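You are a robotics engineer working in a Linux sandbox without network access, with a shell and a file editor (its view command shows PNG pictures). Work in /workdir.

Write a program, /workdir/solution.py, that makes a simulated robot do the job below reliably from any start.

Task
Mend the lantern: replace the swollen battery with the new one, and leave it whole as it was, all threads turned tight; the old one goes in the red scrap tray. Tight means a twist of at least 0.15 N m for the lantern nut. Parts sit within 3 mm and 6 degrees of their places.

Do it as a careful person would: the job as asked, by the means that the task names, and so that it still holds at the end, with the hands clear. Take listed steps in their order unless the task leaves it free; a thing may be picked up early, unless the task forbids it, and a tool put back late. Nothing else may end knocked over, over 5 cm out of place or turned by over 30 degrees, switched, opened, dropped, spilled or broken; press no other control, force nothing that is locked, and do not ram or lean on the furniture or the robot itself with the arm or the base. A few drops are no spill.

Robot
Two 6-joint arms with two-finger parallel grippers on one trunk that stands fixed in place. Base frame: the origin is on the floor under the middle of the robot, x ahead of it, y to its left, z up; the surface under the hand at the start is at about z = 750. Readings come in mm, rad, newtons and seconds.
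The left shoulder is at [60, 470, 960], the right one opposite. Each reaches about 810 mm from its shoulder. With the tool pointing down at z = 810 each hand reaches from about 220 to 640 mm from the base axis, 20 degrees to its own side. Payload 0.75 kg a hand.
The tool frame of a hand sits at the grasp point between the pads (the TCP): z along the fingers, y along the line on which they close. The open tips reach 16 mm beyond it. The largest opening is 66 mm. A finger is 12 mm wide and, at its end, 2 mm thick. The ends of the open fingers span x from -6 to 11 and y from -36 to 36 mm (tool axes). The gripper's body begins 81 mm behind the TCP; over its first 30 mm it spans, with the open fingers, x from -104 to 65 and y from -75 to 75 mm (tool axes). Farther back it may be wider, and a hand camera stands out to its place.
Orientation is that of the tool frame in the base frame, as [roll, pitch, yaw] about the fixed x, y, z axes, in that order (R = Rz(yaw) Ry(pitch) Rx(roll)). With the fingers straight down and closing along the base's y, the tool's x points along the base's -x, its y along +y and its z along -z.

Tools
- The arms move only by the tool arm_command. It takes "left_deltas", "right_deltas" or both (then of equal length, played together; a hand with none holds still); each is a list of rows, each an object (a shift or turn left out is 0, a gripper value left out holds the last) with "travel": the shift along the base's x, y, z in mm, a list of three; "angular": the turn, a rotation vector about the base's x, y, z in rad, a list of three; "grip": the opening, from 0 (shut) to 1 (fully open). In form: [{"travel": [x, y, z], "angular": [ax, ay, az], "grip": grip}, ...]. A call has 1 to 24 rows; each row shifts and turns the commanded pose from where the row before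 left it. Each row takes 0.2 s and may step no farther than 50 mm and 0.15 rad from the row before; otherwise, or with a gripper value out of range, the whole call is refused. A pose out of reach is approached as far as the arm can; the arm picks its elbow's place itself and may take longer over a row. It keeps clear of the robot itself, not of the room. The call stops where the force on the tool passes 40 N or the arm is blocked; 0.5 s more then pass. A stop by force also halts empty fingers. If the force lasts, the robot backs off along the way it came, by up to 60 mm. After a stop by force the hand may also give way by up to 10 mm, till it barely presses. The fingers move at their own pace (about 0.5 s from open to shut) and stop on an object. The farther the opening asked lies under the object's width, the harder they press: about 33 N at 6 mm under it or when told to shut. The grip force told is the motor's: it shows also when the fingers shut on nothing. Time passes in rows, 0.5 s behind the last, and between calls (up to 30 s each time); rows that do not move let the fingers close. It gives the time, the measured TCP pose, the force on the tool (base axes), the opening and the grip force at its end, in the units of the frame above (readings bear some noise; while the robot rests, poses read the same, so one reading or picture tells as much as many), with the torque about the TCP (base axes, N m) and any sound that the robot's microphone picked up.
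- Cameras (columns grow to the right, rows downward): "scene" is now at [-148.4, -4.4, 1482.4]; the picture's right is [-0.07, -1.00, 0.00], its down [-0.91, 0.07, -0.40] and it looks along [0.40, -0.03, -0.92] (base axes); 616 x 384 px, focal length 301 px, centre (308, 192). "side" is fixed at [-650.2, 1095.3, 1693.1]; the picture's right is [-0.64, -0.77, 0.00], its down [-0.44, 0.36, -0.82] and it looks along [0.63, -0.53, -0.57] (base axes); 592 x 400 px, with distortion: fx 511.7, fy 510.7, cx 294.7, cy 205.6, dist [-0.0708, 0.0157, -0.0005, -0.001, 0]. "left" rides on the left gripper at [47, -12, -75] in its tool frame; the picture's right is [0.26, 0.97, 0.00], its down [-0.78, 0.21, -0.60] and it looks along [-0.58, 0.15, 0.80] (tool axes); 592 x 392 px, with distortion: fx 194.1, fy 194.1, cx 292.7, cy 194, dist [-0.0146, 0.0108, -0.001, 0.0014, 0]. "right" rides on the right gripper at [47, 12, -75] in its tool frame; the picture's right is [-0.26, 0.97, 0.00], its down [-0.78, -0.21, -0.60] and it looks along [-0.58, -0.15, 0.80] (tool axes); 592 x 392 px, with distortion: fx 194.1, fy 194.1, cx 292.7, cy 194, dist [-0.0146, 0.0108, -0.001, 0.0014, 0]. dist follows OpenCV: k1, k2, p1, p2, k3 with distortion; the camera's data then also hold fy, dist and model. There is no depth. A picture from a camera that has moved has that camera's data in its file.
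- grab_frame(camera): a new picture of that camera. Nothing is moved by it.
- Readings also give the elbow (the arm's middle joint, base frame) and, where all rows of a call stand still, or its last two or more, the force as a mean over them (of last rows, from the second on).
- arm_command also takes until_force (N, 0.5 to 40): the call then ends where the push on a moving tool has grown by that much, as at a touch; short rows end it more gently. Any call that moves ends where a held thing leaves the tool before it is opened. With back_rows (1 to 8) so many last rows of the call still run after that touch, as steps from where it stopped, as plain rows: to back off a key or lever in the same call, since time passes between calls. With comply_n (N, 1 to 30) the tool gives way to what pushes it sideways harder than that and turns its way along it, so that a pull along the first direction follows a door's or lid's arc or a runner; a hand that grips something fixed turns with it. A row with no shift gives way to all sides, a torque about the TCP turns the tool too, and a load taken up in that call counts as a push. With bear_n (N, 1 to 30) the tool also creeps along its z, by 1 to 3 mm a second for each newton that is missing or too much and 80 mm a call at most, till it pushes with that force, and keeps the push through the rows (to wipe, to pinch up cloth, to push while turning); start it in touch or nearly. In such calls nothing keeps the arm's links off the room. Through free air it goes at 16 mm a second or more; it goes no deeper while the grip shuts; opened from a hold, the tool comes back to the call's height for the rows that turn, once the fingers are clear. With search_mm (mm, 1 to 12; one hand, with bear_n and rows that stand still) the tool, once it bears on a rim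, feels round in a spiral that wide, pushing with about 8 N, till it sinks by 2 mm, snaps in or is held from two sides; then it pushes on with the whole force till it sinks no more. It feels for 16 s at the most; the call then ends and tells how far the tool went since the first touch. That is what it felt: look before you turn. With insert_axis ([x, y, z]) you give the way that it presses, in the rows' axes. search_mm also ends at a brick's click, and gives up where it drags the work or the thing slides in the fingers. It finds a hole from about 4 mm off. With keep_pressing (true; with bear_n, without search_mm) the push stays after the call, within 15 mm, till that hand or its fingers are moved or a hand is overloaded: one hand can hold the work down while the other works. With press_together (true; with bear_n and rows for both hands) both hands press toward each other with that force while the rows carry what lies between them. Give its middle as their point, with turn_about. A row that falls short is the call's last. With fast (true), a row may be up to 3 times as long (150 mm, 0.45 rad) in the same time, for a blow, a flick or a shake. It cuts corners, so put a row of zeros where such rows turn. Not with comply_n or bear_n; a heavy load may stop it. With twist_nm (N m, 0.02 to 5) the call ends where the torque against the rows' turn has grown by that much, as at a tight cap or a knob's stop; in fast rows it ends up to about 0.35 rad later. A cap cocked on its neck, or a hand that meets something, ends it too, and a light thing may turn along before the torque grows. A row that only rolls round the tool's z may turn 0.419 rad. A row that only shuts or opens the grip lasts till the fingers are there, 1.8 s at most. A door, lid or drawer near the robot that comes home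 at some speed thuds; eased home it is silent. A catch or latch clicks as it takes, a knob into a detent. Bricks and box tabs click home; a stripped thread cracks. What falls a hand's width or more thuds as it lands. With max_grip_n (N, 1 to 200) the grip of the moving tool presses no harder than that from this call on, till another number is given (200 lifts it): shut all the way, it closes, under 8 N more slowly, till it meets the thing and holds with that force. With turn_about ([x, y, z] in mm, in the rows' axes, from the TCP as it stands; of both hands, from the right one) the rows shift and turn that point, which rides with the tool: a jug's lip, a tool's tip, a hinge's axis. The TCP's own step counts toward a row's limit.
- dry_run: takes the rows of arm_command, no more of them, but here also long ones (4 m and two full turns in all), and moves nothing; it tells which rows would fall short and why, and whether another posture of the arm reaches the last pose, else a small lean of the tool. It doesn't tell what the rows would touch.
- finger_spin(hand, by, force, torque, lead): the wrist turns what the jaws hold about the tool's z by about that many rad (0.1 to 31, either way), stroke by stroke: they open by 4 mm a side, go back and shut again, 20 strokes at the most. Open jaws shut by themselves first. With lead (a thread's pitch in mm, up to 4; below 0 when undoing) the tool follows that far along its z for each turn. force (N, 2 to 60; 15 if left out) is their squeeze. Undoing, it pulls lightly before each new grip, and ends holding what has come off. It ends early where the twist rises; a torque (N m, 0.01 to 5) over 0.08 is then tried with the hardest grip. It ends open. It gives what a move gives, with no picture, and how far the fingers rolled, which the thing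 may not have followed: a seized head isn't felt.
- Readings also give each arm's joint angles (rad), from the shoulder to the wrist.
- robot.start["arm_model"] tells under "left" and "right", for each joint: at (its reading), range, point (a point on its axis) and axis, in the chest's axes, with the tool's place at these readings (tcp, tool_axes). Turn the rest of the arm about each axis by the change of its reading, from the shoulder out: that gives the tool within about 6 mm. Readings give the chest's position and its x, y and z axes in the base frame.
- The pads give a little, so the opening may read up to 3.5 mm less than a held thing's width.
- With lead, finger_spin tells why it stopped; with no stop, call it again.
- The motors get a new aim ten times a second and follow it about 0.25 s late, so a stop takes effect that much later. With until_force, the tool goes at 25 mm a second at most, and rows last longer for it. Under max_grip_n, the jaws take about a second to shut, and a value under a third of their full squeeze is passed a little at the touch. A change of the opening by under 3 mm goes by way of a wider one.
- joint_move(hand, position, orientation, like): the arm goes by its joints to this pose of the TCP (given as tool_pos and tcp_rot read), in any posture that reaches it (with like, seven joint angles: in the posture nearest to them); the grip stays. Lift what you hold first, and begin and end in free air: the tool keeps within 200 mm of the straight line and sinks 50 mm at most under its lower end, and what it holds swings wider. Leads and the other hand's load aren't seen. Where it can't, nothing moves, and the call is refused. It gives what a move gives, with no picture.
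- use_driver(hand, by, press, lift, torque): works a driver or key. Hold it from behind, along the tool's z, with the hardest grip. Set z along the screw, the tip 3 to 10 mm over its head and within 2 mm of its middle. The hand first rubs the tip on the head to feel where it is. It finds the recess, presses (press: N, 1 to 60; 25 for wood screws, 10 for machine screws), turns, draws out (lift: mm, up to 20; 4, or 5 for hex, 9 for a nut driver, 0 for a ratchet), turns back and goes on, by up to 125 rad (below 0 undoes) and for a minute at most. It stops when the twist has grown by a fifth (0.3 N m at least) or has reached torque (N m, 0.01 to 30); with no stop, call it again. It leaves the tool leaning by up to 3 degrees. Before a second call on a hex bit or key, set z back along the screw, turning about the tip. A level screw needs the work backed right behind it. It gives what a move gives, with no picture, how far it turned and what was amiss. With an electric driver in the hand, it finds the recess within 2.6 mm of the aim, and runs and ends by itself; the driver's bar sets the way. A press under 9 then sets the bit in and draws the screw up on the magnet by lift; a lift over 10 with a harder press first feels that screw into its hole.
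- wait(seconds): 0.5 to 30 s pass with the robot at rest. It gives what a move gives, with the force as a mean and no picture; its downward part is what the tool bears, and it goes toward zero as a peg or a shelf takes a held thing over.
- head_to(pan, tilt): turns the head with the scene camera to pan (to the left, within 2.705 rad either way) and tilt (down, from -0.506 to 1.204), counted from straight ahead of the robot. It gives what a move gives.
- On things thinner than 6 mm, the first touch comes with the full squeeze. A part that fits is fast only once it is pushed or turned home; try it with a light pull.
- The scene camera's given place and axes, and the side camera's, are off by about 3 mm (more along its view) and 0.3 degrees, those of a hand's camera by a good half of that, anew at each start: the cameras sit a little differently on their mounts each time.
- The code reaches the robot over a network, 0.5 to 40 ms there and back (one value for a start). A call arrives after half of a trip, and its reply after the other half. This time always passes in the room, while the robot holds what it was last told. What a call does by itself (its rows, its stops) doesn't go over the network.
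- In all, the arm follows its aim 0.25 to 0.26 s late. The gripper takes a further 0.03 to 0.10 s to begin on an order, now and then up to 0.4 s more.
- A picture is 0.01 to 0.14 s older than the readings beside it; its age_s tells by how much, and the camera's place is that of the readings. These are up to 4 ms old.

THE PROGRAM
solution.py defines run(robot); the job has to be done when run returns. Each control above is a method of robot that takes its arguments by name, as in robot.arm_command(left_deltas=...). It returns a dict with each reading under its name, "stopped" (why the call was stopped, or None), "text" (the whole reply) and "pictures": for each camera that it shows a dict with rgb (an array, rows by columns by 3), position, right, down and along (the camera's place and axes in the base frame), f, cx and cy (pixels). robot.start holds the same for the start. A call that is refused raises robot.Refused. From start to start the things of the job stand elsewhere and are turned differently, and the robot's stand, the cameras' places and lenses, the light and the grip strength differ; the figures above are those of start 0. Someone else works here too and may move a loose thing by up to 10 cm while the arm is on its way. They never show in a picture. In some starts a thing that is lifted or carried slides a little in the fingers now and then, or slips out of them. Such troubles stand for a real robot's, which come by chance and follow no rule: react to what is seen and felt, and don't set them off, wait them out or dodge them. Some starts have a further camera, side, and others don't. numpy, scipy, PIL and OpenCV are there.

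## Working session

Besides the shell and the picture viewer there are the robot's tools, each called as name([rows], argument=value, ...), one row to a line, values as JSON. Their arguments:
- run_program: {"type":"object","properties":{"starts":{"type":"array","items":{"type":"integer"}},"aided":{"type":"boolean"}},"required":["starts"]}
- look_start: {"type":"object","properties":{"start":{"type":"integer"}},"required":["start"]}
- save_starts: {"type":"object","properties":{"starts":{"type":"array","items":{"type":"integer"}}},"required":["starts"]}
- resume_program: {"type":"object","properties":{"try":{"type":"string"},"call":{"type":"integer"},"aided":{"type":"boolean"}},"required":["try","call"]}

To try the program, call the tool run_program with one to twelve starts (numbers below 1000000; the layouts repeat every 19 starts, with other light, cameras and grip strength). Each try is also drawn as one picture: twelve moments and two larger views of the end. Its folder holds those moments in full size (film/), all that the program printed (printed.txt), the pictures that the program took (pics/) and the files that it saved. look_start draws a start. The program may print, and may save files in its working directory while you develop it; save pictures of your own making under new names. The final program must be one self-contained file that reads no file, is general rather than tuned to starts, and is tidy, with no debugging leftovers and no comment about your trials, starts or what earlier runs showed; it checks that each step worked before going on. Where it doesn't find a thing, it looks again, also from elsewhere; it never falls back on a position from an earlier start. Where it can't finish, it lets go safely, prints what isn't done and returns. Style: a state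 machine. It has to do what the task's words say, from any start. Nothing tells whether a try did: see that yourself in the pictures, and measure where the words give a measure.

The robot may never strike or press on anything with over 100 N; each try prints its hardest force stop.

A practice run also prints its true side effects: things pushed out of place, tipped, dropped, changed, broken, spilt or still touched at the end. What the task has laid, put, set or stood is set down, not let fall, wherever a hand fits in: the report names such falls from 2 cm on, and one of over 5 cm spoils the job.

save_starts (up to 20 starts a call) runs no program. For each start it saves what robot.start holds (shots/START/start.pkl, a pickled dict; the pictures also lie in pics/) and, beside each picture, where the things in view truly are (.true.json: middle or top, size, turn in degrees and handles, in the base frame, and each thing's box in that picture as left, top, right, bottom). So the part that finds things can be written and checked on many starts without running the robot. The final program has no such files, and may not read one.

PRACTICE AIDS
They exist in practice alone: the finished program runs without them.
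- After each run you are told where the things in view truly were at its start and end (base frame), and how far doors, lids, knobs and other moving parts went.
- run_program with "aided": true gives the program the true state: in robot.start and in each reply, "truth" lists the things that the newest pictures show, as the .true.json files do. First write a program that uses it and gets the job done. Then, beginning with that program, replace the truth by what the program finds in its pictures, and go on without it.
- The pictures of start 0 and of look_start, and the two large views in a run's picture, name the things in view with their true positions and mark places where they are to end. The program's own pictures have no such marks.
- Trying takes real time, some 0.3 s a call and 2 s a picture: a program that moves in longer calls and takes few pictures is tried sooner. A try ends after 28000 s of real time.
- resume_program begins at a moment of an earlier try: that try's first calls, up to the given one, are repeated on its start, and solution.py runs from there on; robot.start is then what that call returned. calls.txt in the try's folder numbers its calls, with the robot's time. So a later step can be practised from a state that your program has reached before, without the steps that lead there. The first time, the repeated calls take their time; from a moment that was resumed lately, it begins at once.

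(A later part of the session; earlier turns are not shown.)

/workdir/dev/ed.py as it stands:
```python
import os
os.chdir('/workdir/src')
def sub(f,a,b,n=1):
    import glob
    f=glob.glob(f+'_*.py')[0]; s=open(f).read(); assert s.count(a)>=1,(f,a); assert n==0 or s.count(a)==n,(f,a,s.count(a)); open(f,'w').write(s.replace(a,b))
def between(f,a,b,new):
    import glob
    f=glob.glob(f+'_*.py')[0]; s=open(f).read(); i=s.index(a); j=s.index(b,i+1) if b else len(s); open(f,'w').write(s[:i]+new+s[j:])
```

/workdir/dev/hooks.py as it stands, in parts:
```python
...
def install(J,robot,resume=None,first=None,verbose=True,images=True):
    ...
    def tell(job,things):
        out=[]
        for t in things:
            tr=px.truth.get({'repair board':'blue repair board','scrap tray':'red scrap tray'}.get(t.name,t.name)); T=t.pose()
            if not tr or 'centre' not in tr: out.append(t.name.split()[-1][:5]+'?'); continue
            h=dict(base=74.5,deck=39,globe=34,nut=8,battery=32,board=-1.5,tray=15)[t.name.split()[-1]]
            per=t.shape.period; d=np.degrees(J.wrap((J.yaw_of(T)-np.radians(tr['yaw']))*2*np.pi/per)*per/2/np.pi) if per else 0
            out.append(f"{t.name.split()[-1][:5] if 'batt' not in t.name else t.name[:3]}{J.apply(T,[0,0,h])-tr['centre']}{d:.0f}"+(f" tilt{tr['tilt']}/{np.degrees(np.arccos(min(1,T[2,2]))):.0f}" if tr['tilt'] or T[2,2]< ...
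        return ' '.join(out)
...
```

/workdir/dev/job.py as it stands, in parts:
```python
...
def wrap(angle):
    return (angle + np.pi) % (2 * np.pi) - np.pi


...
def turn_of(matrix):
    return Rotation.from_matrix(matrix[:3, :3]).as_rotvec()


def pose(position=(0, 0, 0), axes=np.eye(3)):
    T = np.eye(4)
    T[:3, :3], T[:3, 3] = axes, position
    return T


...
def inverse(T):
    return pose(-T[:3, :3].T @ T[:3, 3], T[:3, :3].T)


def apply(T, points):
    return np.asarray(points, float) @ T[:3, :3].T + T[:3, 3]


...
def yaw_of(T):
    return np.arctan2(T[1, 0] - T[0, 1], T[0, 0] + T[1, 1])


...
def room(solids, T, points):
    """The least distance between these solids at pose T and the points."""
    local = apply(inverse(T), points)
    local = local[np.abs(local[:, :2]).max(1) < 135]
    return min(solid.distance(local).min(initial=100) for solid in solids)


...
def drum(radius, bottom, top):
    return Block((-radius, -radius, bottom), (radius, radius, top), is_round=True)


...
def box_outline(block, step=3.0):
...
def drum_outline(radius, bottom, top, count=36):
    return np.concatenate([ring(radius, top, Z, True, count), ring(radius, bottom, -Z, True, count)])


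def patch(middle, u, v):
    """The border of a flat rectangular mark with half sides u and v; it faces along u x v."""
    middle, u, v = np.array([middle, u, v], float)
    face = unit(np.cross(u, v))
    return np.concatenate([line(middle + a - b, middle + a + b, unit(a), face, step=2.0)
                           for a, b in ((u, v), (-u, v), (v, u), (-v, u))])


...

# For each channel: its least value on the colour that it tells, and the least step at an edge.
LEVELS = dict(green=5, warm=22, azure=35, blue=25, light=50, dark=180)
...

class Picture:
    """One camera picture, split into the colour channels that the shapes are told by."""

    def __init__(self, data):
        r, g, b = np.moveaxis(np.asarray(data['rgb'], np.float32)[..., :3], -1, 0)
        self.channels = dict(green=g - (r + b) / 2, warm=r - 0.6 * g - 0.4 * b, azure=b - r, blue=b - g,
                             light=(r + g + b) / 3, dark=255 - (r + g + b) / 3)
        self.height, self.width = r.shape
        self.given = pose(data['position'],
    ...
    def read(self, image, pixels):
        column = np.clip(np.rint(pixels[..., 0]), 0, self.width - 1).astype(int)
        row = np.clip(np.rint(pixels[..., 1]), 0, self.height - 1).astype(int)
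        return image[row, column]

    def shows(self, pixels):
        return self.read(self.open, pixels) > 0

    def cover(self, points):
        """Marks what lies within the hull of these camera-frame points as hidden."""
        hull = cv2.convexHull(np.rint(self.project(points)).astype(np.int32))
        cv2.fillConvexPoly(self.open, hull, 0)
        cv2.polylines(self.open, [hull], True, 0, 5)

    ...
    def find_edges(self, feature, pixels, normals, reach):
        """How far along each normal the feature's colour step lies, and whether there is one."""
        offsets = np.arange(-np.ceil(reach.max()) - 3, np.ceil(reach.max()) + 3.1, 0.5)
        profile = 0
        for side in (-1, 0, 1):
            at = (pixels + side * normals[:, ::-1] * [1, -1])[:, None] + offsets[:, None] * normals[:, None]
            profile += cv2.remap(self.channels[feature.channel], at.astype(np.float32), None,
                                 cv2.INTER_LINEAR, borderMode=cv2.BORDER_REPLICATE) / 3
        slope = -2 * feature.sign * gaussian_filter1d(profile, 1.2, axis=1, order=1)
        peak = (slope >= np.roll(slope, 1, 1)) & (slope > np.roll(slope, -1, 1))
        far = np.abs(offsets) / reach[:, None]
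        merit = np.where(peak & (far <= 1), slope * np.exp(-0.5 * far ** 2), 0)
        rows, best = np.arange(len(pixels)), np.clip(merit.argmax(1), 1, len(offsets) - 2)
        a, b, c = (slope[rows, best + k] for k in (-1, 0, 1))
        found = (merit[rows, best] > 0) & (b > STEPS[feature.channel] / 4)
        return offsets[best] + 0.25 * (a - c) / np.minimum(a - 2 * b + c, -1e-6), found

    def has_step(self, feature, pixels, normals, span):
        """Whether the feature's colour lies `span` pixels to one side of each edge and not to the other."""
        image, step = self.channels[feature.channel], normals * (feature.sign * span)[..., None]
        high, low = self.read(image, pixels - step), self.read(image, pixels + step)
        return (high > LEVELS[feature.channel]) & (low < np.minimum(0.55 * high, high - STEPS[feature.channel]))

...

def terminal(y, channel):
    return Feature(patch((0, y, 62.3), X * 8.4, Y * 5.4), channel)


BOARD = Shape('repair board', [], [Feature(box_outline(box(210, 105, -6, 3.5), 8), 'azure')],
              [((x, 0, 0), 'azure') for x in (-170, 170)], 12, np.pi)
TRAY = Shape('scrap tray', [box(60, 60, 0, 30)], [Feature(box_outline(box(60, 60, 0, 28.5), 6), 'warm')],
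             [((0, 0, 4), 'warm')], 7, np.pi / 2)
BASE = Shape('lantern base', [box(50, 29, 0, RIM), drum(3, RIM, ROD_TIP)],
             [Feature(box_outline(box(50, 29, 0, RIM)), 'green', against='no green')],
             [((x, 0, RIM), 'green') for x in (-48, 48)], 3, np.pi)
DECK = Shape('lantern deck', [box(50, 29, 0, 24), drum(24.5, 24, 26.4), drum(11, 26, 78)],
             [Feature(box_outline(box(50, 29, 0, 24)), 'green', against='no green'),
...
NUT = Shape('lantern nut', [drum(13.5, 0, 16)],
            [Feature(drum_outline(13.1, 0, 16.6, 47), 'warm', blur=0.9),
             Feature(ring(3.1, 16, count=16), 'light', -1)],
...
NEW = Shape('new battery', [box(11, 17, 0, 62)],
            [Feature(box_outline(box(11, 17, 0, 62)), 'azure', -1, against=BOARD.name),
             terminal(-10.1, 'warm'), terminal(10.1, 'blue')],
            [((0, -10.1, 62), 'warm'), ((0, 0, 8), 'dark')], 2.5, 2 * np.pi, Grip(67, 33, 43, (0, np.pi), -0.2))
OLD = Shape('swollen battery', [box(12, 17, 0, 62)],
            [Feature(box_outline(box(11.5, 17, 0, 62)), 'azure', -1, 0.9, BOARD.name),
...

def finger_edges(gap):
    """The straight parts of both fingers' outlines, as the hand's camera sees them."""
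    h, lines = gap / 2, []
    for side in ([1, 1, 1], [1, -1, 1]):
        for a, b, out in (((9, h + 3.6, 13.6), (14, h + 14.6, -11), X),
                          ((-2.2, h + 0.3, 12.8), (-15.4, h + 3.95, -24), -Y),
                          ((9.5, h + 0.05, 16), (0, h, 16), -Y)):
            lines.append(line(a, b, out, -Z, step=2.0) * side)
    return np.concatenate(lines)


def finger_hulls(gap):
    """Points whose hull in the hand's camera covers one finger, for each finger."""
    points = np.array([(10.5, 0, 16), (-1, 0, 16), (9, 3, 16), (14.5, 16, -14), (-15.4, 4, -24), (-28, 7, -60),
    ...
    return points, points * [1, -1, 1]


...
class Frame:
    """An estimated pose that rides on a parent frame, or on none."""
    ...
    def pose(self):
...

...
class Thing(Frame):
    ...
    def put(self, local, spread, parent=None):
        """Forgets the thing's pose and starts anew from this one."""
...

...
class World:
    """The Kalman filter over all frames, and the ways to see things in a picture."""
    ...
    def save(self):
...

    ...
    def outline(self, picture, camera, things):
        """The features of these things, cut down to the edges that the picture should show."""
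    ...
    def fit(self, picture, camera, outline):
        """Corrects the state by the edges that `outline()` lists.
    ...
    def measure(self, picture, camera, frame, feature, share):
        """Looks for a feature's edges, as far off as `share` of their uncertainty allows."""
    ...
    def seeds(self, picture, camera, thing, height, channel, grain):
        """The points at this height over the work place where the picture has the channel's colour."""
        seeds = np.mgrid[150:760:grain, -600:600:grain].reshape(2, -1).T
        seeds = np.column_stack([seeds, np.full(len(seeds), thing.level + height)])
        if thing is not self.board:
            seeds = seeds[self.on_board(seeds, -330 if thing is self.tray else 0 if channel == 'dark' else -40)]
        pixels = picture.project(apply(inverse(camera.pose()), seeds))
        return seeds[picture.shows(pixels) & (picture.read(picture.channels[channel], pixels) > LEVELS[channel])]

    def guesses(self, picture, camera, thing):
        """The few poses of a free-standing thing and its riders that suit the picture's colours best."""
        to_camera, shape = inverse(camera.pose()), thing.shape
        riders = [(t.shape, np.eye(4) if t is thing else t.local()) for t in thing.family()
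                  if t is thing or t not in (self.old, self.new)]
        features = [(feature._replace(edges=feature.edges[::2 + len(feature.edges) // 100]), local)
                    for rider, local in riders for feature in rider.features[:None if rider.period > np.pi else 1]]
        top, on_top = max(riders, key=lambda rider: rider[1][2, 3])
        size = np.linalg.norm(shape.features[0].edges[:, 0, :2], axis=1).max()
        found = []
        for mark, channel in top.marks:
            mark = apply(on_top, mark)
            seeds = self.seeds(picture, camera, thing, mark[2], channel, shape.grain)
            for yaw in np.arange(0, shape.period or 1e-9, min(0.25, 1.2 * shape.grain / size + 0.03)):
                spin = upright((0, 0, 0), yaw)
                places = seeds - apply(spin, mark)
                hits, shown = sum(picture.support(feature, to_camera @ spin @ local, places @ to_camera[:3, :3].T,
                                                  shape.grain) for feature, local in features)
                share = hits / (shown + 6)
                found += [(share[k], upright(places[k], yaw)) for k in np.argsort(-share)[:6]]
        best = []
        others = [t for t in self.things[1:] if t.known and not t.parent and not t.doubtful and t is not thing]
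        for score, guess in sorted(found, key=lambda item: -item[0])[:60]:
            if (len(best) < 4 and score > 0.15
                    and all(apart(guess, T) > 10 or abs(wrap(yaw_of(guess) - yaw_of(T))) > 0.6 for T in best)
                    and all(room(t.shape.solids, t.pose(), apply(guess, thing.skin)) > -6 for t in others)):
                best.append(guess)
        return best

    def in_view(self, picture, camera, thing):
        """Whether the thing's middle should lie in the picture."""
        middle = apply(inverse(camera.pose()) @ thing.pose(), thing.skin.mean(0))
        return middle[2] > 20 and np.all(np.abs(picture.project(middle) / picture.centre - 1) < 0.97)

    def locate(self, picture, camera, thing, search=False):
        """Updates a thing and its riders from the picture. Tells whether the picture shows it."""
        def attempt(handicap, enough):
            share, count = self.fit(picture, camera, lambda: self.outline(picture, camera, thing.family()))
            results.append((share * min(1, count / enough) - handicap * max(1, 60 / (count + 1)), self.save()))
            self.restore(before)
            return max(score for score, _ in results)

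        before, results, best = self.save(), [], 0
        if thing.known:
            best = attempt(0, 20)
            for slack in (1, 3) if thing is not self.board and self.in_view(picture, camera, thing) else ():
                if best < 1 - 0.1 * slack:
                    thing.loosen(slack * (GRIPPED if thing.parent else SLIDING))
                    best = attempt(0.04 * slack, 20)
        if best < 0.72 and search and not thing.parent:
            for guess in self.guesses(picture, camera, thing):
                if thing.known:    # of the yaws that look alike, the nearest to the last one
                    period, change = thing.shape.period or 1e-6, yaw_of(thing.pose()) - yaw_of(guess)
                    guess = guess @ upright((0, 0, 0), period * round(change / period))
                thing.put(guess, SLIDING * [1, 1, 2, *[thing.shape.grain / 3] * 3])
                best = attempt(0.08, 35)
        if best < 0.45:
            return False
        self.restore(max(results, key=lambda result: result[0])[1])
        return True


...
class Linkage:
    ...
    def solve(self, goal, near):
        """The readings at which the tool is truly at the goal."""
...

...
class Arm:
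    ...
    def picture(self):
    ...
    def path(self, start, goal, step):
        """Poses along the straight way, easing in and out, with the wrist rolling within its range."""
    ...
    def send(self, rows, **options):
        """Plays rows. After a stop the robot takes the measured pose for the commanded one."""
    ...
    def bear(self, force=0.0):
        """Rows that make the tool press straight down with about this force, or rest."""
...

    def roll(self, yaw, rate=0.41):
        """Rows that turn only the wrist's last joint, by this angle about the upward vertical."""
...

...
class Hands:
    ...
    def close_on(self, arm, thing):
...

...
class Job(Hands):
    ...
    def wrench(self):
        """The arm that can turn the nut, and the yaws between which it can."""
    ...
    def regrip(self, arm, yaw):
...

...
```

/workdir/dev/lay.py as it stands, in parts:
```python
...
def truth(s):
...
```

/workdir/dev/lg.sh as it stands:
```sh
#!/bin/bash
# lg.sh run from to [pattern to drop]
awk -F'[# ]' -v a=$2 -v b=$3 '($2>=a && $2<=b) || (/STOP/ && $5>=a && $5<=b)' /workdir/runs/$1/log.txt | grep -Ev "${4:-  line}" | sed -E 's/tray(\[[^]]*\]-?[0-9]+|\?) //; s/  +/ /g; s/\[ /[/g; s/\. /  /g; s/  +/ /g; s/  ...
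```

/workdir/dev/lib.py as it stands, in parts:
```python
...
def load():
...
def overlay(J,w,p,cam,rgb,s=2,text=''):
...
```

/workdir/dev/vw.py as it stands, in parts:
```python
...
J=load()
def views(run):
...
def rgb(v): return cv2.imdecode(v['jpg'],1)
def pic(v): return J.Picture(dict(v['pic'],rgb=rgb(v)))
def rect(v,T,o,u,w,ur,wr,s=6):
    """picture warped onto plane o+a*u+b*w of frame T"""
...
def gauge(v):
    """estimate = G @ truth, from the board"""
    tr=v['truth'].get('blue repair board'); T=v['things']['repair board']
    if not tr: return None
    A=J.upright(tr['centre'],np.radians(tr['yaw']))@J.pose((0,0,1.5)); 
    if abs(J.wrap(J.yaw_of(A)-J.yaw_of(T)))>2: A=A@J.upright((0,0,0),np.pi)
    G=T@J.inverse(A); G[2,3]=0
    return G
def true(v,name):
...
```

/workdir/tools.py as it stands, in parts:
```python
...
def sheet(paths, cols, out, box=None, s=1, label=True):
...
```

View /workdir/v/a.png

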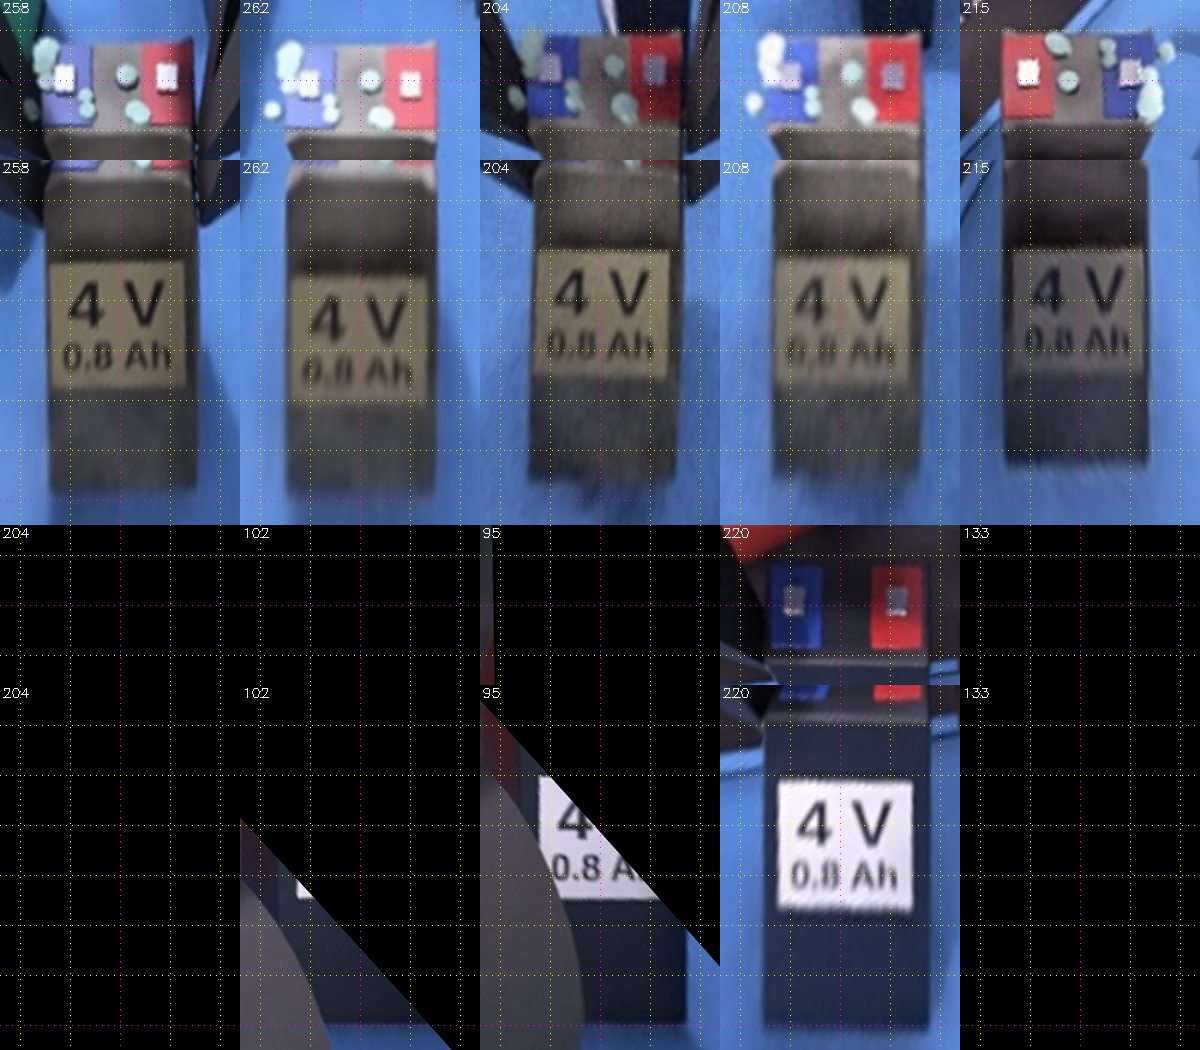

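```bash
cd /workdir/dev; cat > t1.py <<'E'
from vw import *
X,Y,Z=np.eye(3)
name='lantern base'
lst=[('009_start14',226),('009_start14',230),('009_start15',174),('009_start15',176),('009_start15',208),('009_start14',262)]
row=[]
for run,n in lst:
    v=[v for v in views(run) if v['n']==n][0]; T=true(v,name); e=J.apply(J.inverse(T),v['cam'][:3,3]); sg=np.sign(e[1]); print(name,n,e.round(),v['truth'][name].get('size'))
    row.append(np.vstack([rect(v,T,Z*50,-X*sg,-Y*sg,(-58,58),(-36,40),4),rect(v,T,Y*sg*29,-X*sg,Z,(-58,58),(-5,60),4)]))
cv2.imwrite('/workdir/v/a.png',np.vstack([np.hstack(row[:3]),np.hstack(row[3:])])[...,::-1])
E
OMP_NUM_THREADS=1 python t1.py
```

```text
lantern base 226 [ 31. -64. 266.] [100.0, 60.0, 149.0]
lantern base 230 [-87. -10. 175.] [100.0, 60.0, 149.0]
lantern base 174 [ -7. -74. 265.] [100.0, 60.0, 149.0]
lantern base 176 [-93. -11. 254.] [100.0, 60.0, 149.0]
lantern base 208 [  22. -126.  171.] [100.0, 60.0, 149.0]
lantern base 262 [ 126. -109.  172.] [100.0, 60.0, 149.0]
```

View /workdir/v/a.png

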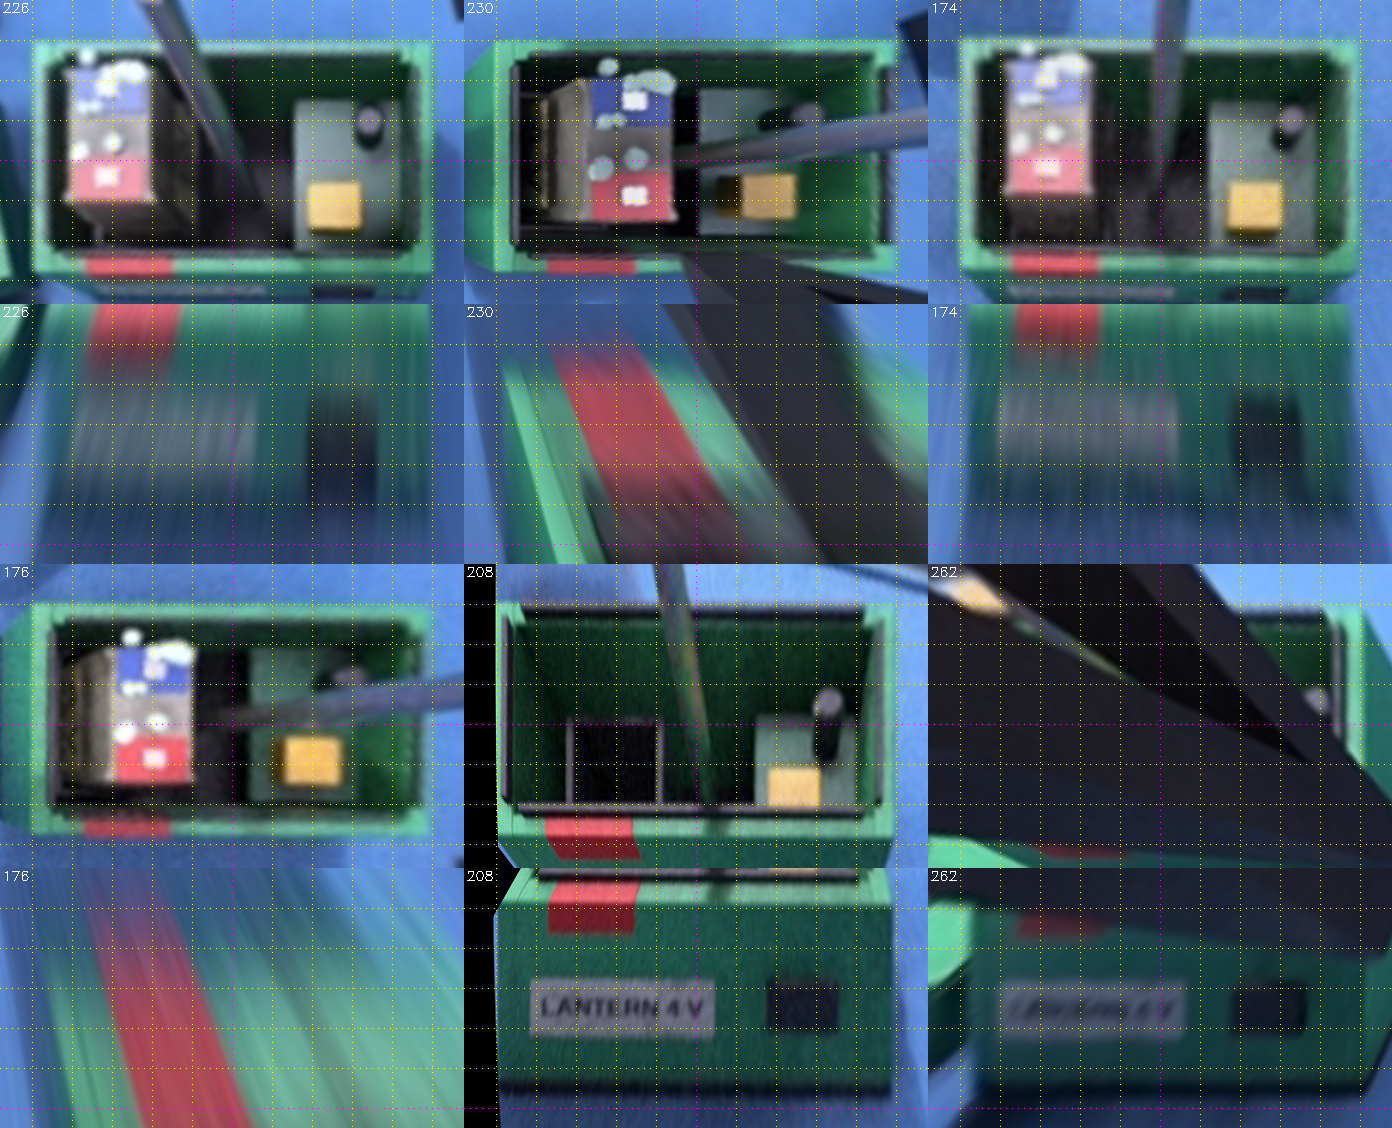

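```bash
cd /workdir/dev; cat > cal.py <<'E'
from vw import *
from scipy.spatial import cKDTree
import sys
X,Y,Z=np.eye(3); F=J.Feature; box=J.box; bo=J.box_outline
def label(x,w,a,b): return [F(J.patch((s*x,0,(a+b)/2),Y*w*s,Z*(b-a)/2),'light') for s in (1,-1)]
def term(p,y,ch): return F(J.patch((0,y,p['tz']),X*p['tx'],Y*p['ty']),ch)
P=dict(bx=50,by=29,b0=5,b1=50,lx=45.5,ly=24.7,l1=54,dx=50,dy=29,d0=0,d1=24,nx=11,ny=17,n0=0,n1=62,lax=11.2,law=13.4,la0=24.5,la1=50,tz=62.3,tx=8.4,ty=5.4,tc=10.1,ox=9.5,oy=15.6,o0=0,o1=62,olx=13,
  Bx=210,By=105,B0=-6,B1=3.5,Tx=60,T0=0,T1=28.5,gr=29,g0=60.3,g1=65.4,nr=13.1,nu0=0,nu1=16.6)
def make(p):
    return {J.BOARD.name:[F(bo(box(p['Bx'],p['By'],p['B0'],p['B1']),8.03),'azure')],J.TRAY.name:[F(bo(box(p['Tx'],p['Tx'],p['T0'],p['T1']),6.03),'warm')],
    J.BASE.name:[F(bo(box(p['bx'],p['by'],p['b0'],p['b1'])),'green',against='no green'),F(bo(box(p['lx'],p['ly'],p['b1'],p['l1'])),'green',-1,against=J.BASE.name)],
    J.DECK.name:[F(bo(box(p['dx'],p['dy'],p['d0'],p['d1'])),'green',against='no green')]+J.DECK.features[1:],
    J.GLOBE.name:[F(J.drum_outline(p['gr'],p['g0'],p['g1'],48),'green',against='no green')]+J.GLOBE.features[1:],
    J.NUT.name:[F(J.drum_outline(p['nr'],p['nu0'],p['nu1'],47),'warm',blur=.9)]+J.NUT.features[1:],
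    J.NEW.name:[F(bo(box(p['nx'],p['ny'],p['n0'],p['n1'])),'azure',-1,against=J.BOARD.name),term(p,-p['tc'],'warm'),term(p,p['tc'],'blue')]+label(p['lax'],p['law'],p['la0'],p['la1']),
    J.OLD.name:[F(bo(box(p['ox'],p['oy'],p['o0'],p['o1'])),'azure',-1,.9,J.BOARD.name),term(p,-p['tc'],'warm')]+label(p['olx'],p['law'],p['la0'],p['la1'])}
K=list(P); P0=dict(P)
if len(J.BASE.solids)==2: J.BASE.solids.append(box(45.5,24.7,50,54))
V=[]
for run in sys.argv[1:]:
    seen=[]
    for v in views(run):
        if v['tool'] is not None and gauge(v) is not None and all(np.linalg.norm(v['cam']-c)>8 for c in seen[-3:]): V.append(v); seen.append(v['cam'])
print(len(V))
ALIAS={'repair board':'blue repair board','scrap tray':'red scrap tray'}
for it in range(3):
    M=make(P); D={}
    for k in K:
        M2=make({**P,k:P[k]+1e-3}); D[k]={n:[(b.edges[:,0]-a.edges[:,0])*1e3 if a.edges.shape==b.edges.shape else 0*a.edges[:,0] for a,b in zip(M[n],M2[n])] for n in M}
    A=np.zeros((len(K),)*2); B=np.zeros(len(K)); stat={}
    for v in V:
        w=J.World(); G=gauge(v); use=[]
        for t in w.things:
            t.shape=t.shape._replace(features=M[t.name]); nm=ALIAS.get(t.name,t.name); tr=v['truth'].get(nm); T=true(v,nm)
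            if T is not None and not tr['tilt']:
                if t.name==J.OLD.name and t.name not in v['things']: continue
                t.put(T,np.zeros(6)); use.append(t)
            elif t.name in v['things']: t.put(v['things'][t.name],np.zeros(6))
        cam=J.Frame(w,v.get('c2',v['cam']),[.01]*3+[2]*3); p=pic(v)
        C=np.linalg.inv(v['cam'])@v['tool']
        for h in J.finger_hulls(v['gap']): p.cover(J.apply(C,h))
        w.fit(p,cam,lambda:w.outline(p,cam,use)); v['c2']=cam.pose()
        R=[];r=[];W=[]
        for t,f in w.outline(p,cam,use):
            i,idx=min(((i,cKDTree(g.edges.reshape(len(g.edges),-1)).query(f.edges.reshape(len(f.edges),-1))) for i,g in enumerate(M[t.name]) if g.channel==f.channel),key=lambda q:q[1][0].sum()); idx=idx[1]
            rows,Jm,off,found,reach,st=w.measure(p,cam,t,f,0)
            dp=np.column_stack([((D[k][t.name][i][idx]@t.pose()[:3,:3].T)*rows[:,3:]).sum(1) for k in K])
            R.append(np.hstack([rows@Jm[:,cam.slots],dp])); r.append(off); W.append(found*min(1,30/len(off))/(f.blur*(1+(off/.8)**2))**2)
            s=stat.setdefault((t.name,i),[]); s.append([len(off),found.mean(),st.mean(),(found&st&(np.abs(off)<.6+f.blur)).mean(),np.median(off[found]) if found.any() else 0,np.std(off[found]) if found.any() else 0])
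        if not R: continue
        R=np.vstack(R); r=np.concatenate(r); W=np.concatenate(W); N=R.T@(R*W[:,None]); b=R.T@(W*r)
        S=np.linalg.inv(N[:6,:6]+np.diag([1e3]*3+[.05]*3)); A+=N[6:,6:]-N[6:,:6]@S@N[:6,6:]; B+=b[6:]-N[6:,:6]@S@b[:6]
    d=np.linalg.solve(A+20*np.eye(len(K)),B+20*np.array([P0[k]-P[k] for k in K]))
    for k,x in zip(K,d): P[k]+=x
    print(' '.join(f'{k}={P[k]:.1f}' for k in K))
for k,s in stat.items(): print(k,len(s),np.mean(s,0).round(2))
E
time OMP_NUM_THREADS=1 python cal.py 009_start0 009_start14 009_start15
```

```text
139
bx=49.9 by=29.0 b0=4.9 b1=50.5 lx=45.8 ly=24.7 l1=54.3 dx=49.9 dy=29.0 d0=0.2 d1=24.1 nx=10.6 ny=16.7 n0=-0.0 n1=62.0 lax=11.2 law=13.3 la0=24.8 la1=50.1 tz=62.3 tx=8.4 ty=5.3 tc=10.1 ox=9.5 oy=15.6 o0=0.0 o1=62.0 olx=12.9 Bx=210.0 By=105.0 B0=-5.6 B1=3.7 Tx=59.9 T0=1.1 T1=29.2 gr=29.0 g0=60.5 g1=65.3 nr=13.2 nu0=0.9 nu1=16.4
bx=49.8 by=29.0 b0=4.8 b1=50.8 lx=46.0 ly=24.8 l1=54.2 dx=49.9 dy=28.9 d0=0.3 d1=24.2 nx=10.6 ny=16.6 n0=-0.1 n1=61.8 lax=11.2 law=13.2 la0=24.9 la1=50.1 tz=62.2 tx=8.4 ty=5.3 tc=10.1 ox=9.5 oy=15.6 o0=0.0 o1=62.0 olx=12.9 Bx=210.0 By=105.0 B0=-5.4 B1=3.8 Tx=59.9 T0=1.6 T1=29.4 gr=28.9 g0=60.5 g1=65.3 nr=13.2 nu0=1.5 nu1=16.3
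bx=49.8 by=29.0 b0=4.7 b1=50.9 lx=46.1 ly=24.9 l1=54.1 dx=49.8 dy=28.9 d0=0.3 d1=24.3 nx=10.5 ny=16.5 n0=-0.1 n1=61.6 lax=11.2 law=13.2 la0=25.0 la1=50.1 tz=62.2 tx=8.4 ty=5.3 tc=10.1 ox=9.5 oy=15.6 o0=0.0 o1=62.0 olx=12.9 Bx=210.0 By=105.0 B0=-5.4 B1=3.8 Tx=59.8 T0=1.8 T1=29.5 gr=28.9 g0=60.6 g1=65.3 nr=13.1 nu0=1.9 nu1=16.3
('repair board', 0) 135 [51.81  0.98  0.98  0.93  0.06  0.3 ]
('lantern base', 0) 100 [38.34  0.84  0.79  0.64 -0.07  0.41]
('lantern deck', 0) 88 [49.    0.97  0.96  0.88 -0.    0.38]
('lantern globe', 0) 92 [21.97  0.98  0.97  0.93 -0.04  0.28]
('lantern nut', 0) 80 [38.19  0.99  0.82  0.79 -0.2   0.67]
('lantern nut', 1) 62 [14.71  0.98  0.98  0.91  0.09  0.32]
('new battery', 0) 61 [38.07  0.99  0.88  0.85 -0.08  0.35]
('new battery', 1) 52 [22.77  0.99  0.98  0.96  0.07  0.22]
('new battery', 2) 53 [21.68  0.99  0.88  0.88  0.07  0.22]
('new battery', 4) 33 [42.73  1.    0.92  0.92  0.08  0.13]
('scrap tray', 0) 36 [34.97  0.86  0.85  0.71 -0.13  0.49]
('lantern globe', 1) 61 [14.57  0.95  0.89  0.84 -0.04  0.36]
('lantern deck', 1) 40 [24.98  0.89  0.9   0.74 -0.2   0.69]
('lantern deck', 2) 30 [14.37  0.98  0.79  0.78 -0.11  0.2 ]
('lantern base', 1) 41 [48.59  0.82  0.74  0.63  0.14  0.55]
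('swollen battery', 1) 23 [21.91  0.92  0.84  0.78 -0.05  0.43]
('swollen battery', 3) 26 [23.62  0.93  0.29  0.29 -0.05  0.18]
('new battery', 3) 24 [ 4.379e+01  9.400e-01  7.600e-01  7.600e-01 -3.000e-02  1.500e-01]
('swollen battery', 2) 2 [32.5   0.58  0.22  0.22 -0.22  0.26]
real	0m29.009s
user	0m28.829s
sys	0m0.140s
```

```bash
cd /workdir/dev; cat > e1.py <<'E'
from ed import *
between('b','# For each channel','class Picture','''# A channel's least value on the colour that it tells, and its least fall at an edge: outright and as a share.
Channel = namedtuple('Channel', 'level step share', defaults=(0, 0.45))
CHANNELS = dict(green=Channel(5, 11), warm=Channel(22, 25), azure=Channel(35, 25), blue=Channel(25, 18),
                light=Channel(50, 22, 0.2), dark=Channel(180))


''')
sub('b','STEPS[feature.channel] / 4','CHANNELS[feature.channel].step / 4')
sub('b','''        return (high > LEVELS[feature.channel]) & (low < np.minimum(0.55 * high, high - STEPS[feature.channel]))''',
'''        channel = CHANNELS[feature.channel]
        return (high > channel.level) & (high - low > np.maximum(channel.step, channel.share * high))''')
sub('d','''        return seeds[picture.shows(pixels) & (picture.read(picture.channels[channel], pixels) > LEVELS[channel])]''',
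'''        coloured = picture.read(picture.channels[channel], pixels) > CHANNELS[channel].level
        return seeds[picture.shows(pixels) & coloured]''')
sub('c','''def terminal(y, channel):
    return Feature(patch((0, y, 62.3), X * 8.4, Y * 5.4), channel)
''','''def terminal(y, channel):
    return Feature(patch((0, y, 62.2), X * 8.4, Y * 5.3), channel)


def labels(x):
    return Feature(np.concatenate([patch((side * x, 0, 37.5), side * Y * 13.2, Z * 12.6) for side in (1, -1)]), 'light')
''')
sub('c','box(210, 105, -6, 3.5)','box(210, 105, -5.5, 3.8)')
sub('c','box(60, 60, 0, 28.5)','box(60, 60, 1.5, 29.5)')
between('c',"BASE = Shape","DECK = Shape",'''BASE = Shape('lantern base', [box(50, 29, 0, RIM), box(46, 24.8, RIM, LIP), drum(3, RIM, ROD_TIP)],
             [Feature(box_outline(box(49.8, 29, 4.7, 50.7)), 'green', against='no green'),
              Feature(box_outline(box(46, 24.8, 50.7, LIP)), 'green', -1, 0.6, 'lantern base')],
             [((x, 0, RIM), 'green') for x in (-48, 48)], 3, np.pi)
''')
sub('c','drum_outline(13.1, 0, 16.6, 47)','drum_outline(13.1, 1.5, 16.4, 47)')
sub('c','''box_outline(box(11, 17, 0, 62)), 'azure', -1, against=BOARD.name),
             terminal(-10.1, 'warm'), terminal(10.1, 'blue')],''','''box_outline(box(10.6, 16.6, 0, 61.8)), 'azure', -1, against=BOARD.name),
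             terminal(-10.1, 'warm'), terminal(10.1, 'blue'), labels(11.2)],''')
between('c',"OLD = Shape","def finger_edges",'''OLD = Shape('swollen battery', [box(9.5, 15.6, 0, 62), box(12.5, 14, 6, 56)],
            [Feature(box_outline(box(9.5, 15.6, 0, 62)), 'azure', -1, 0.9, BOARD.name),
             Feature(box_outline(box(9.5, 15.6, 0, 62)), 'warm', -1, 0.9, TRAY.name),
             terminal(-10.1, 'warm'), labels(12.9)],
            NEW.marks, 2.5, 2 * np.pi, NEW.grip)


''')
E
python e1.py; sed -i 's/^if len(J.BASE.solids)==2.*//' cal.py;  OMP_NUM_THREADS=1 python cal.py 009_start0 009_start14 009_start15 | tail -22 | grep -E 'bx=|swo|base|new'
```

```text
bx=49.9 by=29.0 b0=4.8 b1=50.8 lx=46.0 ly=24.8 l1=54.2 dx=49.9 dy=28.9 d0=0.3 d1=24.2 nx=10.6 ny=16.6 n0=-0.0 n1=61.8 lax=11.2 law=13.2 la0=24.9 la1=50.1 tz=62.2 tx=8.4 ty=5.3 tc=10.1 ox=9.4 oy=15.7 o0=-0.0 o1=62.0 olx=12.9 Bx=210.0 By=105.0 B0=-5.5 B1=3.8 Tx=59.9 T0=1.6 T1=29.4 gr=28.9 g0=60.5 g1=65.3 nr=13.2 nu0=1.5 nu1=16.3
bx=49.8 by=29.0 b0=4.7 b1=50.9 lx=46.1 ly=24.9 l1=54.1 dx=49.8 dy=28.9 d0=0.3 d1=24.3 nx=10.5 ny=16.5 n0=-0.0 n1=61.6 lax=11.2 law=13.2 la0=25.0 la1=50.1 tz=62.2 tx=8.4 ty=5.3 tc=10.1 ox=9.4 oy=15.7 o0=0.0 o1=61.9 olx=12.9 Bx=210.0 By=105.0 B0=-5.4 B1=3.8 Tx=59.8 T0=1.8 T1=29.5 gr=28.9 g0=60.6 g1=65.3 nr=13.1 nu0=1.9 nu1=16.3
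('lantern base', 0) 100 [38.31  0.84  0.79  0.64 -0.07  0.41]
('new battery', 0) 61 [38.51  0.99  0.87  0.84 -0.08  0.35]
('new battery', 1) 52 [22.77  0.99  0.98  0.96  0.08  0.22]
('new battery', 2) 53 [21.68  0.99  0.88  0.88  0.08  0.22]
('new battery', 4) 34 [41.88  0.97  0.96  0.96  0.08  0.12]
('lantern base', 1) 41 [48.93  0.82  0.74  0.63  0.15  0.55]
('swollen battery', 1) 23 [21.91  0.92  0.84  0.78 -0.05  0.43]
('swollen battery', 3) 26 [23.62  0.96  0.75  0.75 -0.05  0.18]
('new battery', 3) 24 [43.75  0.96  0.83  0.83 -0.05  0.17]
('swollen battery', 0) 4 [31.5   0.92  0.87  0.82  0.17  0.62]
('swollen battery', 2) 2 [32.5   0.69  0.38  0.38 -0.23  0.25]
```

```bash
cd /workdir/dev; cat > rp.py <<'E'
"""rp.py run n n run n ... : refit saved views from the true poses, draw"""
from vw import *
from lib import overlay
import sys
from tools import sheet
ALIAS={'repair board':'blue repair board','scrap tray':'red scrap tray'}
ims=[];box=None;cols=2;s=.62
for x in sys.argv[1:]:
    if '_' in x: V={v['n']:v for v in views(x)}; continue
    if x[0]=='b': box=tuple(map(int,x[1:].split(','))); continue
    if x[0]=='c': cols=int(x[1:]); continue
    if x[0]=='s': s=float(x[1:]); continue
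    v=V[int(x)]; w=J.World()
    for t in w.things:
        nm=ALIAS.get(t.name,t.name); tr=v['truth'].get(nm); T=true(v,nm)
        if t.name in v['things']: t.put(T if T is not None and not tr['tilt'] else v['things'][t.name],J.SEATED*2)
    cam=J.Frame(w,v['cam'],[.01]*3+[2]*3); p=pic(v); C=np.linalg.inv(v['cam'])@v['tool']
    for h in J.finger_hulls(v['gap']): p.cover(J.apply(C,h))
    w.fit(p,cam,lambda:w.outline(p,cam,[t for t in w.things if t.known]))
    print(x,[(t.name[-7:],np.round(w.fit(p,cam,lambda:w.outline(p,cam,[t])),2).tolist()) for t in w.things if t.known])
    ims.append(overlay(J,w,p,cam,rgb(v),3,x))
sheet(ims,cols,'/workdir/v/a.png',s=s,box=box)
E
OMP_NUM_THREADS=1 python rp.py 009_start14 226 230 262 009_start15 178 208 215 b480,0,1480,800 c3 s.5
```

```text
226 [('r board', [1.0, 90.0]), ('ap tray', [1.0, 24.0]), ('rn base', [0.65, 193.0]), ('rn deck', [0.72, 96.0]), ('n globe', [1.0, 43.0]), ('ern nut', [0.94, 47.0]), ('battery', [0.86, 152.0])]
230 [('r board', [1.0, 46.0]), ('ap tray', [0.84, 69.0]), ('rn base', [0.73, 137.0]), ('rn deck', [1.0, 24.0]), ('n globe', [1.0, 10.0]), ('ern nut', [0.73, 37.0]), ('battery', [0.98, 111.0]), ('battery', [0.85, 41.0])]
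262 [('r board', [0.95, 80.0]), ('ap tray', [0.67, 21.0]), ('rn base', [0.78, 37.0]), ('rn deck', [1.0, 15.0]), ('n globe', [0.84, 37.0]), ('ern nut', [0.0, 0.0]), ('battery', [0.82, 112.0]), ('battery', [0.82, 97.0])]
178 [('r board', [1.0, 47.0]), ('ap tray', [0.74, 77.0]), ('rn base', [0.76, 150.0]), ('rn deck', [0.0, 0.0]), ('n globe', [0.96, 50.0]), ('ern nut', [0.0, 0.0]), ('battery', [1.0, 36.0]), ('battery', [0.95, 41.0])]
208 [('r board', [1.0, 48.0]), ('ap tray', [0.85, 60.0]), ('rn base', [0.73, 124.0]), ('rn deck', [0.0, 0.0]), ('n globe', [0.78, 9.0]), ('ern nut', [0.0, 0.0]), ('battery', [0.9, 150.0]), ('battery', [0.77, 131.0])]
215 [('r board', [1.0, 40.0]), ('ap tray', [0.0, 0.0]), ('rn base', [0.87, 81.0]), ('rn deck', [0.0, 0.0]), ('n globe', [0.49, 35.0]), ('ern nut', [0.0, 0.0]), ('battery', [0.61, 36.0]), ('battery', [0.78, 98.0])]
```

View /workdir/v/a.png

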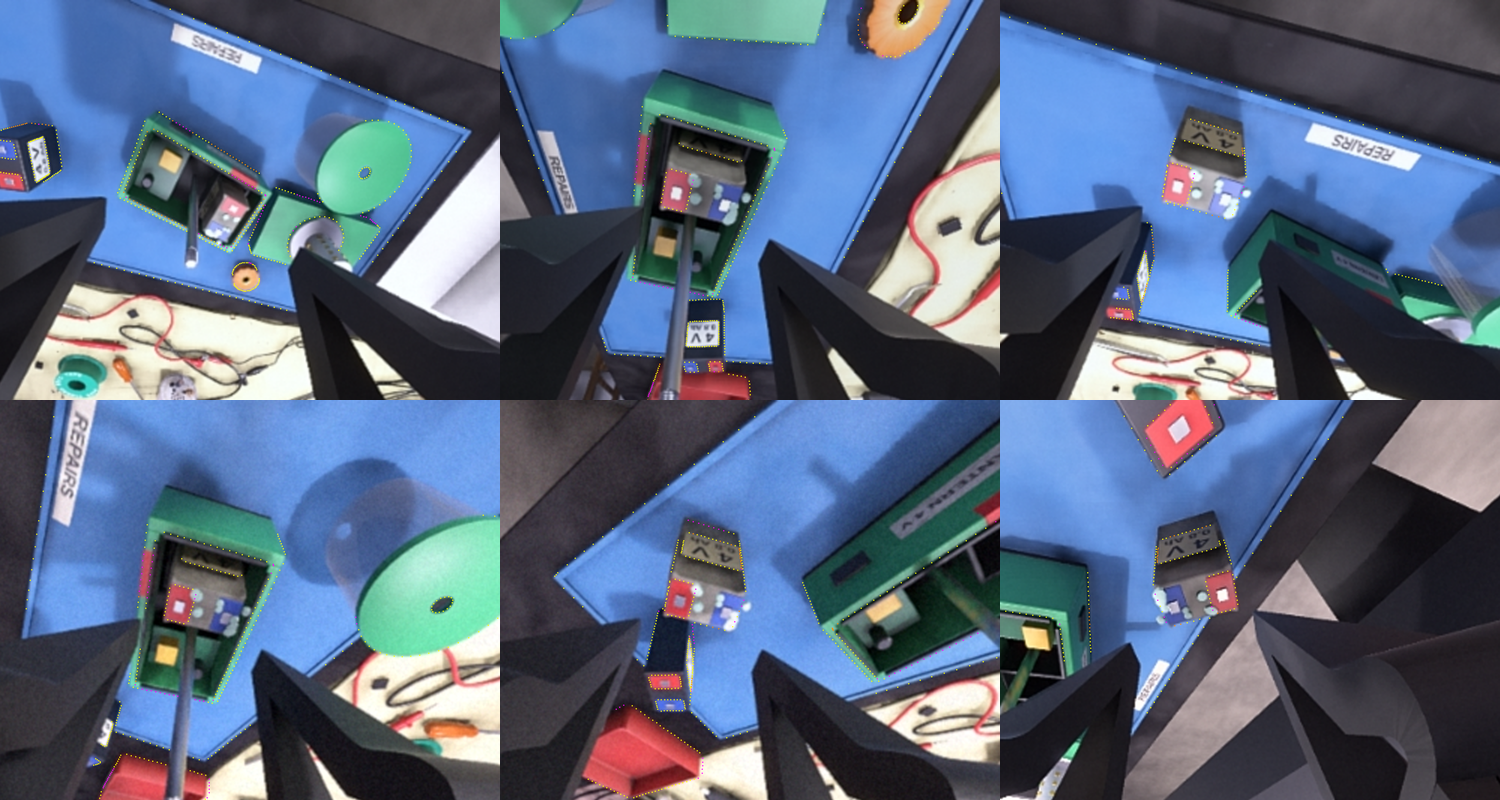

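```bash
cd /workdir; ls runs/009_start0/*.pkl | xargs -n1 basename | tr '\n' ' '; n=$(grep -m1 'STATE start_nut' runs/009_start0/log.txt | sed 's/#\([0-9]*\).*/\1/'); W=150 dev/lg.sh 009_start0 $((n+14)) 430 | sed -E 's/board\[[^]]*\]-?[0-9]+ //; s/ (deck|new|swo)\[.*nut/ nut/'; tail -5 runs/009_start0/calls.txt | cut -c1-200; ls runs/009_start0
```

```text
ck_0000_survey.pkl ck_0011_unscrew_nut.pkl ck_0106_remove_globe.pkl ck_0137_remove_deck.pkl ck_0169_find_old_battery.pkl ck_0172_scrap_old_battery.pkl ck_0208_fit_new_battery.pkl ck_0253_fit_deck.pkl ck_0299_fit_globe.pkl ck_0348_start_nut.pkl ck_0388_screw_nut.pkl ck_0424_tighten_nut.pkl views.pkl #362 t444 grip 0 -> 26.0
#364 t445 look l [392.3 97.7 792.5] y-44.3 t0.4 g26.0| nut[3.5 -4 -0.8]0 tilt1/0 board[3.6 -3.3 0.5]0
#367 t453 look l [267 181.6 945.8] y97.4 t0.8 g26.0| nut[3.6 -2.5 -1.7]0 tilt2/0 base[6.5 -2.5 0.5]-0 deck[4.2 -3.6 0.2]-0 globe[
#369 t454 look l [267.1 181.4 934.4] y97.5 t0.6 g26.0| nut[3.7 -2.5 -2.2]0 tilt1/0 base[6.4 -2.4 0.5]-0 deck[4.2 -3.6 0.2]-0 glob
#375 t461 lower 8.0..-10.0 -> -2.5
#376 t461 look l [268.5 180.6 920.1] y97.5 t1.4 g26.0| nut[3.1 -2.4 -2.5]0 base[5.9 -2.1 0.5]-0 deck[3.7 -3.2 0.2]0 globe[4.3 -3.
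#378 t466 stroke [-5.3, 4.0] {} turns -0.84 nutz 147.5 yaw 82.0 None
#380 t468 look l [266.1 181.1 929.1] y154.3 t0.5 g26.0| nut[4 -3.4 0.1]0 tilt1/1 base[5.2 -2.2 -0.2]0 tilt1/1 deck[3.1 -3.2 -0.5]
#382 t470 lower 9.6..-2.0 -> 0.3
#383 t471 nut_holds True
#384 t472 grip 38 -> 38.0
#386 t475 look l [266.9 182.5 920.1] y96.8 t1.1 g38.0| base[6 -3.4 0.5]1 nut[4.2 -3.6 0.
#388 t478 STATE screw_nut
#389 t478 grip 0 -> 26.0
#391 t483 stroke [-5.3, 6.0] {} turns -1.68 nutz 146.4 yaw 80.6 None
#392 t484 grip 38 -> 38.0
#394 t487 look l [266.1 182.5 921.5] y97.4 t0.4 g38.0| base[5.9 -2.6 0.5]1 nut[3.9 -3.8 
#396 t489 grip 0 -> 26.2
#398 t493 stroke [-5.3, 6.0] {} turns -2.53 nutz 145.5 yaw 78.6 None
#399 t494 grip 38 -> 38.2
#401 t497 look l [265 182.4 921 ] y97.7 t0.2 g38.2| base[6.4 -2.6 0.5]0 nut[4.4 -3.8 0.4
#404 t500 grip 0 -> 26.8
#406 t504 stroke [-5.3, 6.0] {} turns -3.37 nutz 144.6 yaw 77.5 None
#407 t505 grip 38 -> 37.6
#409 t508 look l [263.8 182.1 918.9] y97.6 t0.3 g37.6| base[6 -2.3 0.5]0 nut[4.3 -3.6 -0.5
#410 t509 grip 0 -> 26.8
#412 t514 stroke [-5.3, 6.0] {} turns -4.21 nutz 143.6 yaw 76.4 None
#413 t515 grip 38 -> 37.8
#415 t518 look l [263.5 182.8 918.3] y98.0 t0.1 g37.8| base[5.4 -2.3 0.5]-0 nut[3.9 -3.6 
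#418 t521 grip 0 -> 26.8
#420 t525 stroke [-5.3, 6.0] {} turns -5.05 nutz 142.6 yaw 75.6 None
#421 t526 grip 38 -> 37.8
#423 t529 look l [262 183.1 916.3] y97.9 t0.1 g37.8| base[5.3 -2.6 0.5]-0 nut[3.7 -4 -0.5
#424 t530 STATE tighten_nut
420 525.0 s arm_command
421 526.0 s arm_command
422 529.2 s arm_command
423 529.2 s grab_frame
424 530.2 s arm_command
calls.txt
ck_0000_survey.pkl
ck_0011_unscrew_nut.pkl
ck_0106_remove_globe.pkl
ck_0137_remove_deck.pkl
ck_0169_find_old_battery.pkl
ck_0172_scrap_old_battery.pkl
ck_0208_fit_new_battery.pkl
ck_0253_fit_deck.pkl
ck_0299_fit_globe.pkl
ck_0348_start_nut.pkl
ck_0388_screw_nut.pkl
ck_0424_tighten_nut.pkl
film
film.png
log.txt
ov
pics
printed.txt
solution.py
views.pkl
```

```bash
cd /workdir/dev; cat > e1.py <<'E'
from ed import *
sub('d','''            results.append((share * min(1, count / enough) - handicap * max(1, 60 / (count + 1)), self.save()))
''','''            score = share * min(1, count / enough) - handicap * max(1, 60 / (count + 1))
            results.append((score if handicap < 0.1 or self.has_room(thing, thing.pose(), -4) else 0, self.save()))
''')
sub('d','best = attempt(0.08, 35)','best = attempt(0.1, 35)')
sub('d','''        others = [t for t in self.things[1:] if t.known and not t.parent and not t.doubtful and t is not thing]
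''','')
sub('d','''and all(room(t.shape.solids, t.pose(), apply(guess, thing.skin)) > -6 for t in others)):''','''and self.has_room(thing, guess, -6)):''')
sub('d','''    def in_view(self''','''    def has_room(self, thing, T, least):
        """Whether the thing could be at this pose without running into another that stands free."""
        return all(room(other.shape.solids, other.pose(), apply(T, thing.skin)) > least for other in self.things[2:]
                   if other.known and not other.parent and not other.doubtful and other is not thing)

    def in_view(self''')
E
python e1.py; python -c "
from lib import *; load()"
cat > /workdir/solution.py <<'E'
import sys
sys.path.insert(0,'/workdir/dev')
import job as J, hooks, numpy as np
def run(robot):
    job,state,px=hooks.install(J,robot,resume='/workdir/runs/009_start0/ck_0424_tighten_nut.pkl')
    nut=job.world.nut
    arm,low,high=job.wrench()
    def tell(tag):
        px.grab_frame(camera='left'); t=px.truth
        print(tag,f"j6 {arm.tool.angles[5]:.3f} cmd-read {J.turn_of(arm.command@J.inverse(arm.reading))[2]:.3f} tq {px.last['left_wrist_torque']} F {px.last['left_force']}",[(t[k]['yaw'],t[k]['centre'][2]) for k in('lantern nut','lantern base') if k in t],arm.stopped)
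    for s in range(3):
        job.close_on(arm,nut)
        arm.send(arm.bear(14)+[dict(travel=[0,0,0])]); tell('press')
        done=0
        while done<4.9:
            st=.6 if s==0 and done<3.5 else .3
            arm.send(arm.roll(-st,.15)+[dict(travel=[0,0,0])]*2); done+=st; tell(f'{done:.1f}')
            b=px.truth.get('lantern base')
            if b and abs(J.wrap(2*(np.radians(b['yaw'])-J.yaw_of(job.world.base.pose()))))>.3: print(px.last['text']); return
        arm.send(arm.bear()); job.regrip(arm,high)
E
```

```text
(no output)
```

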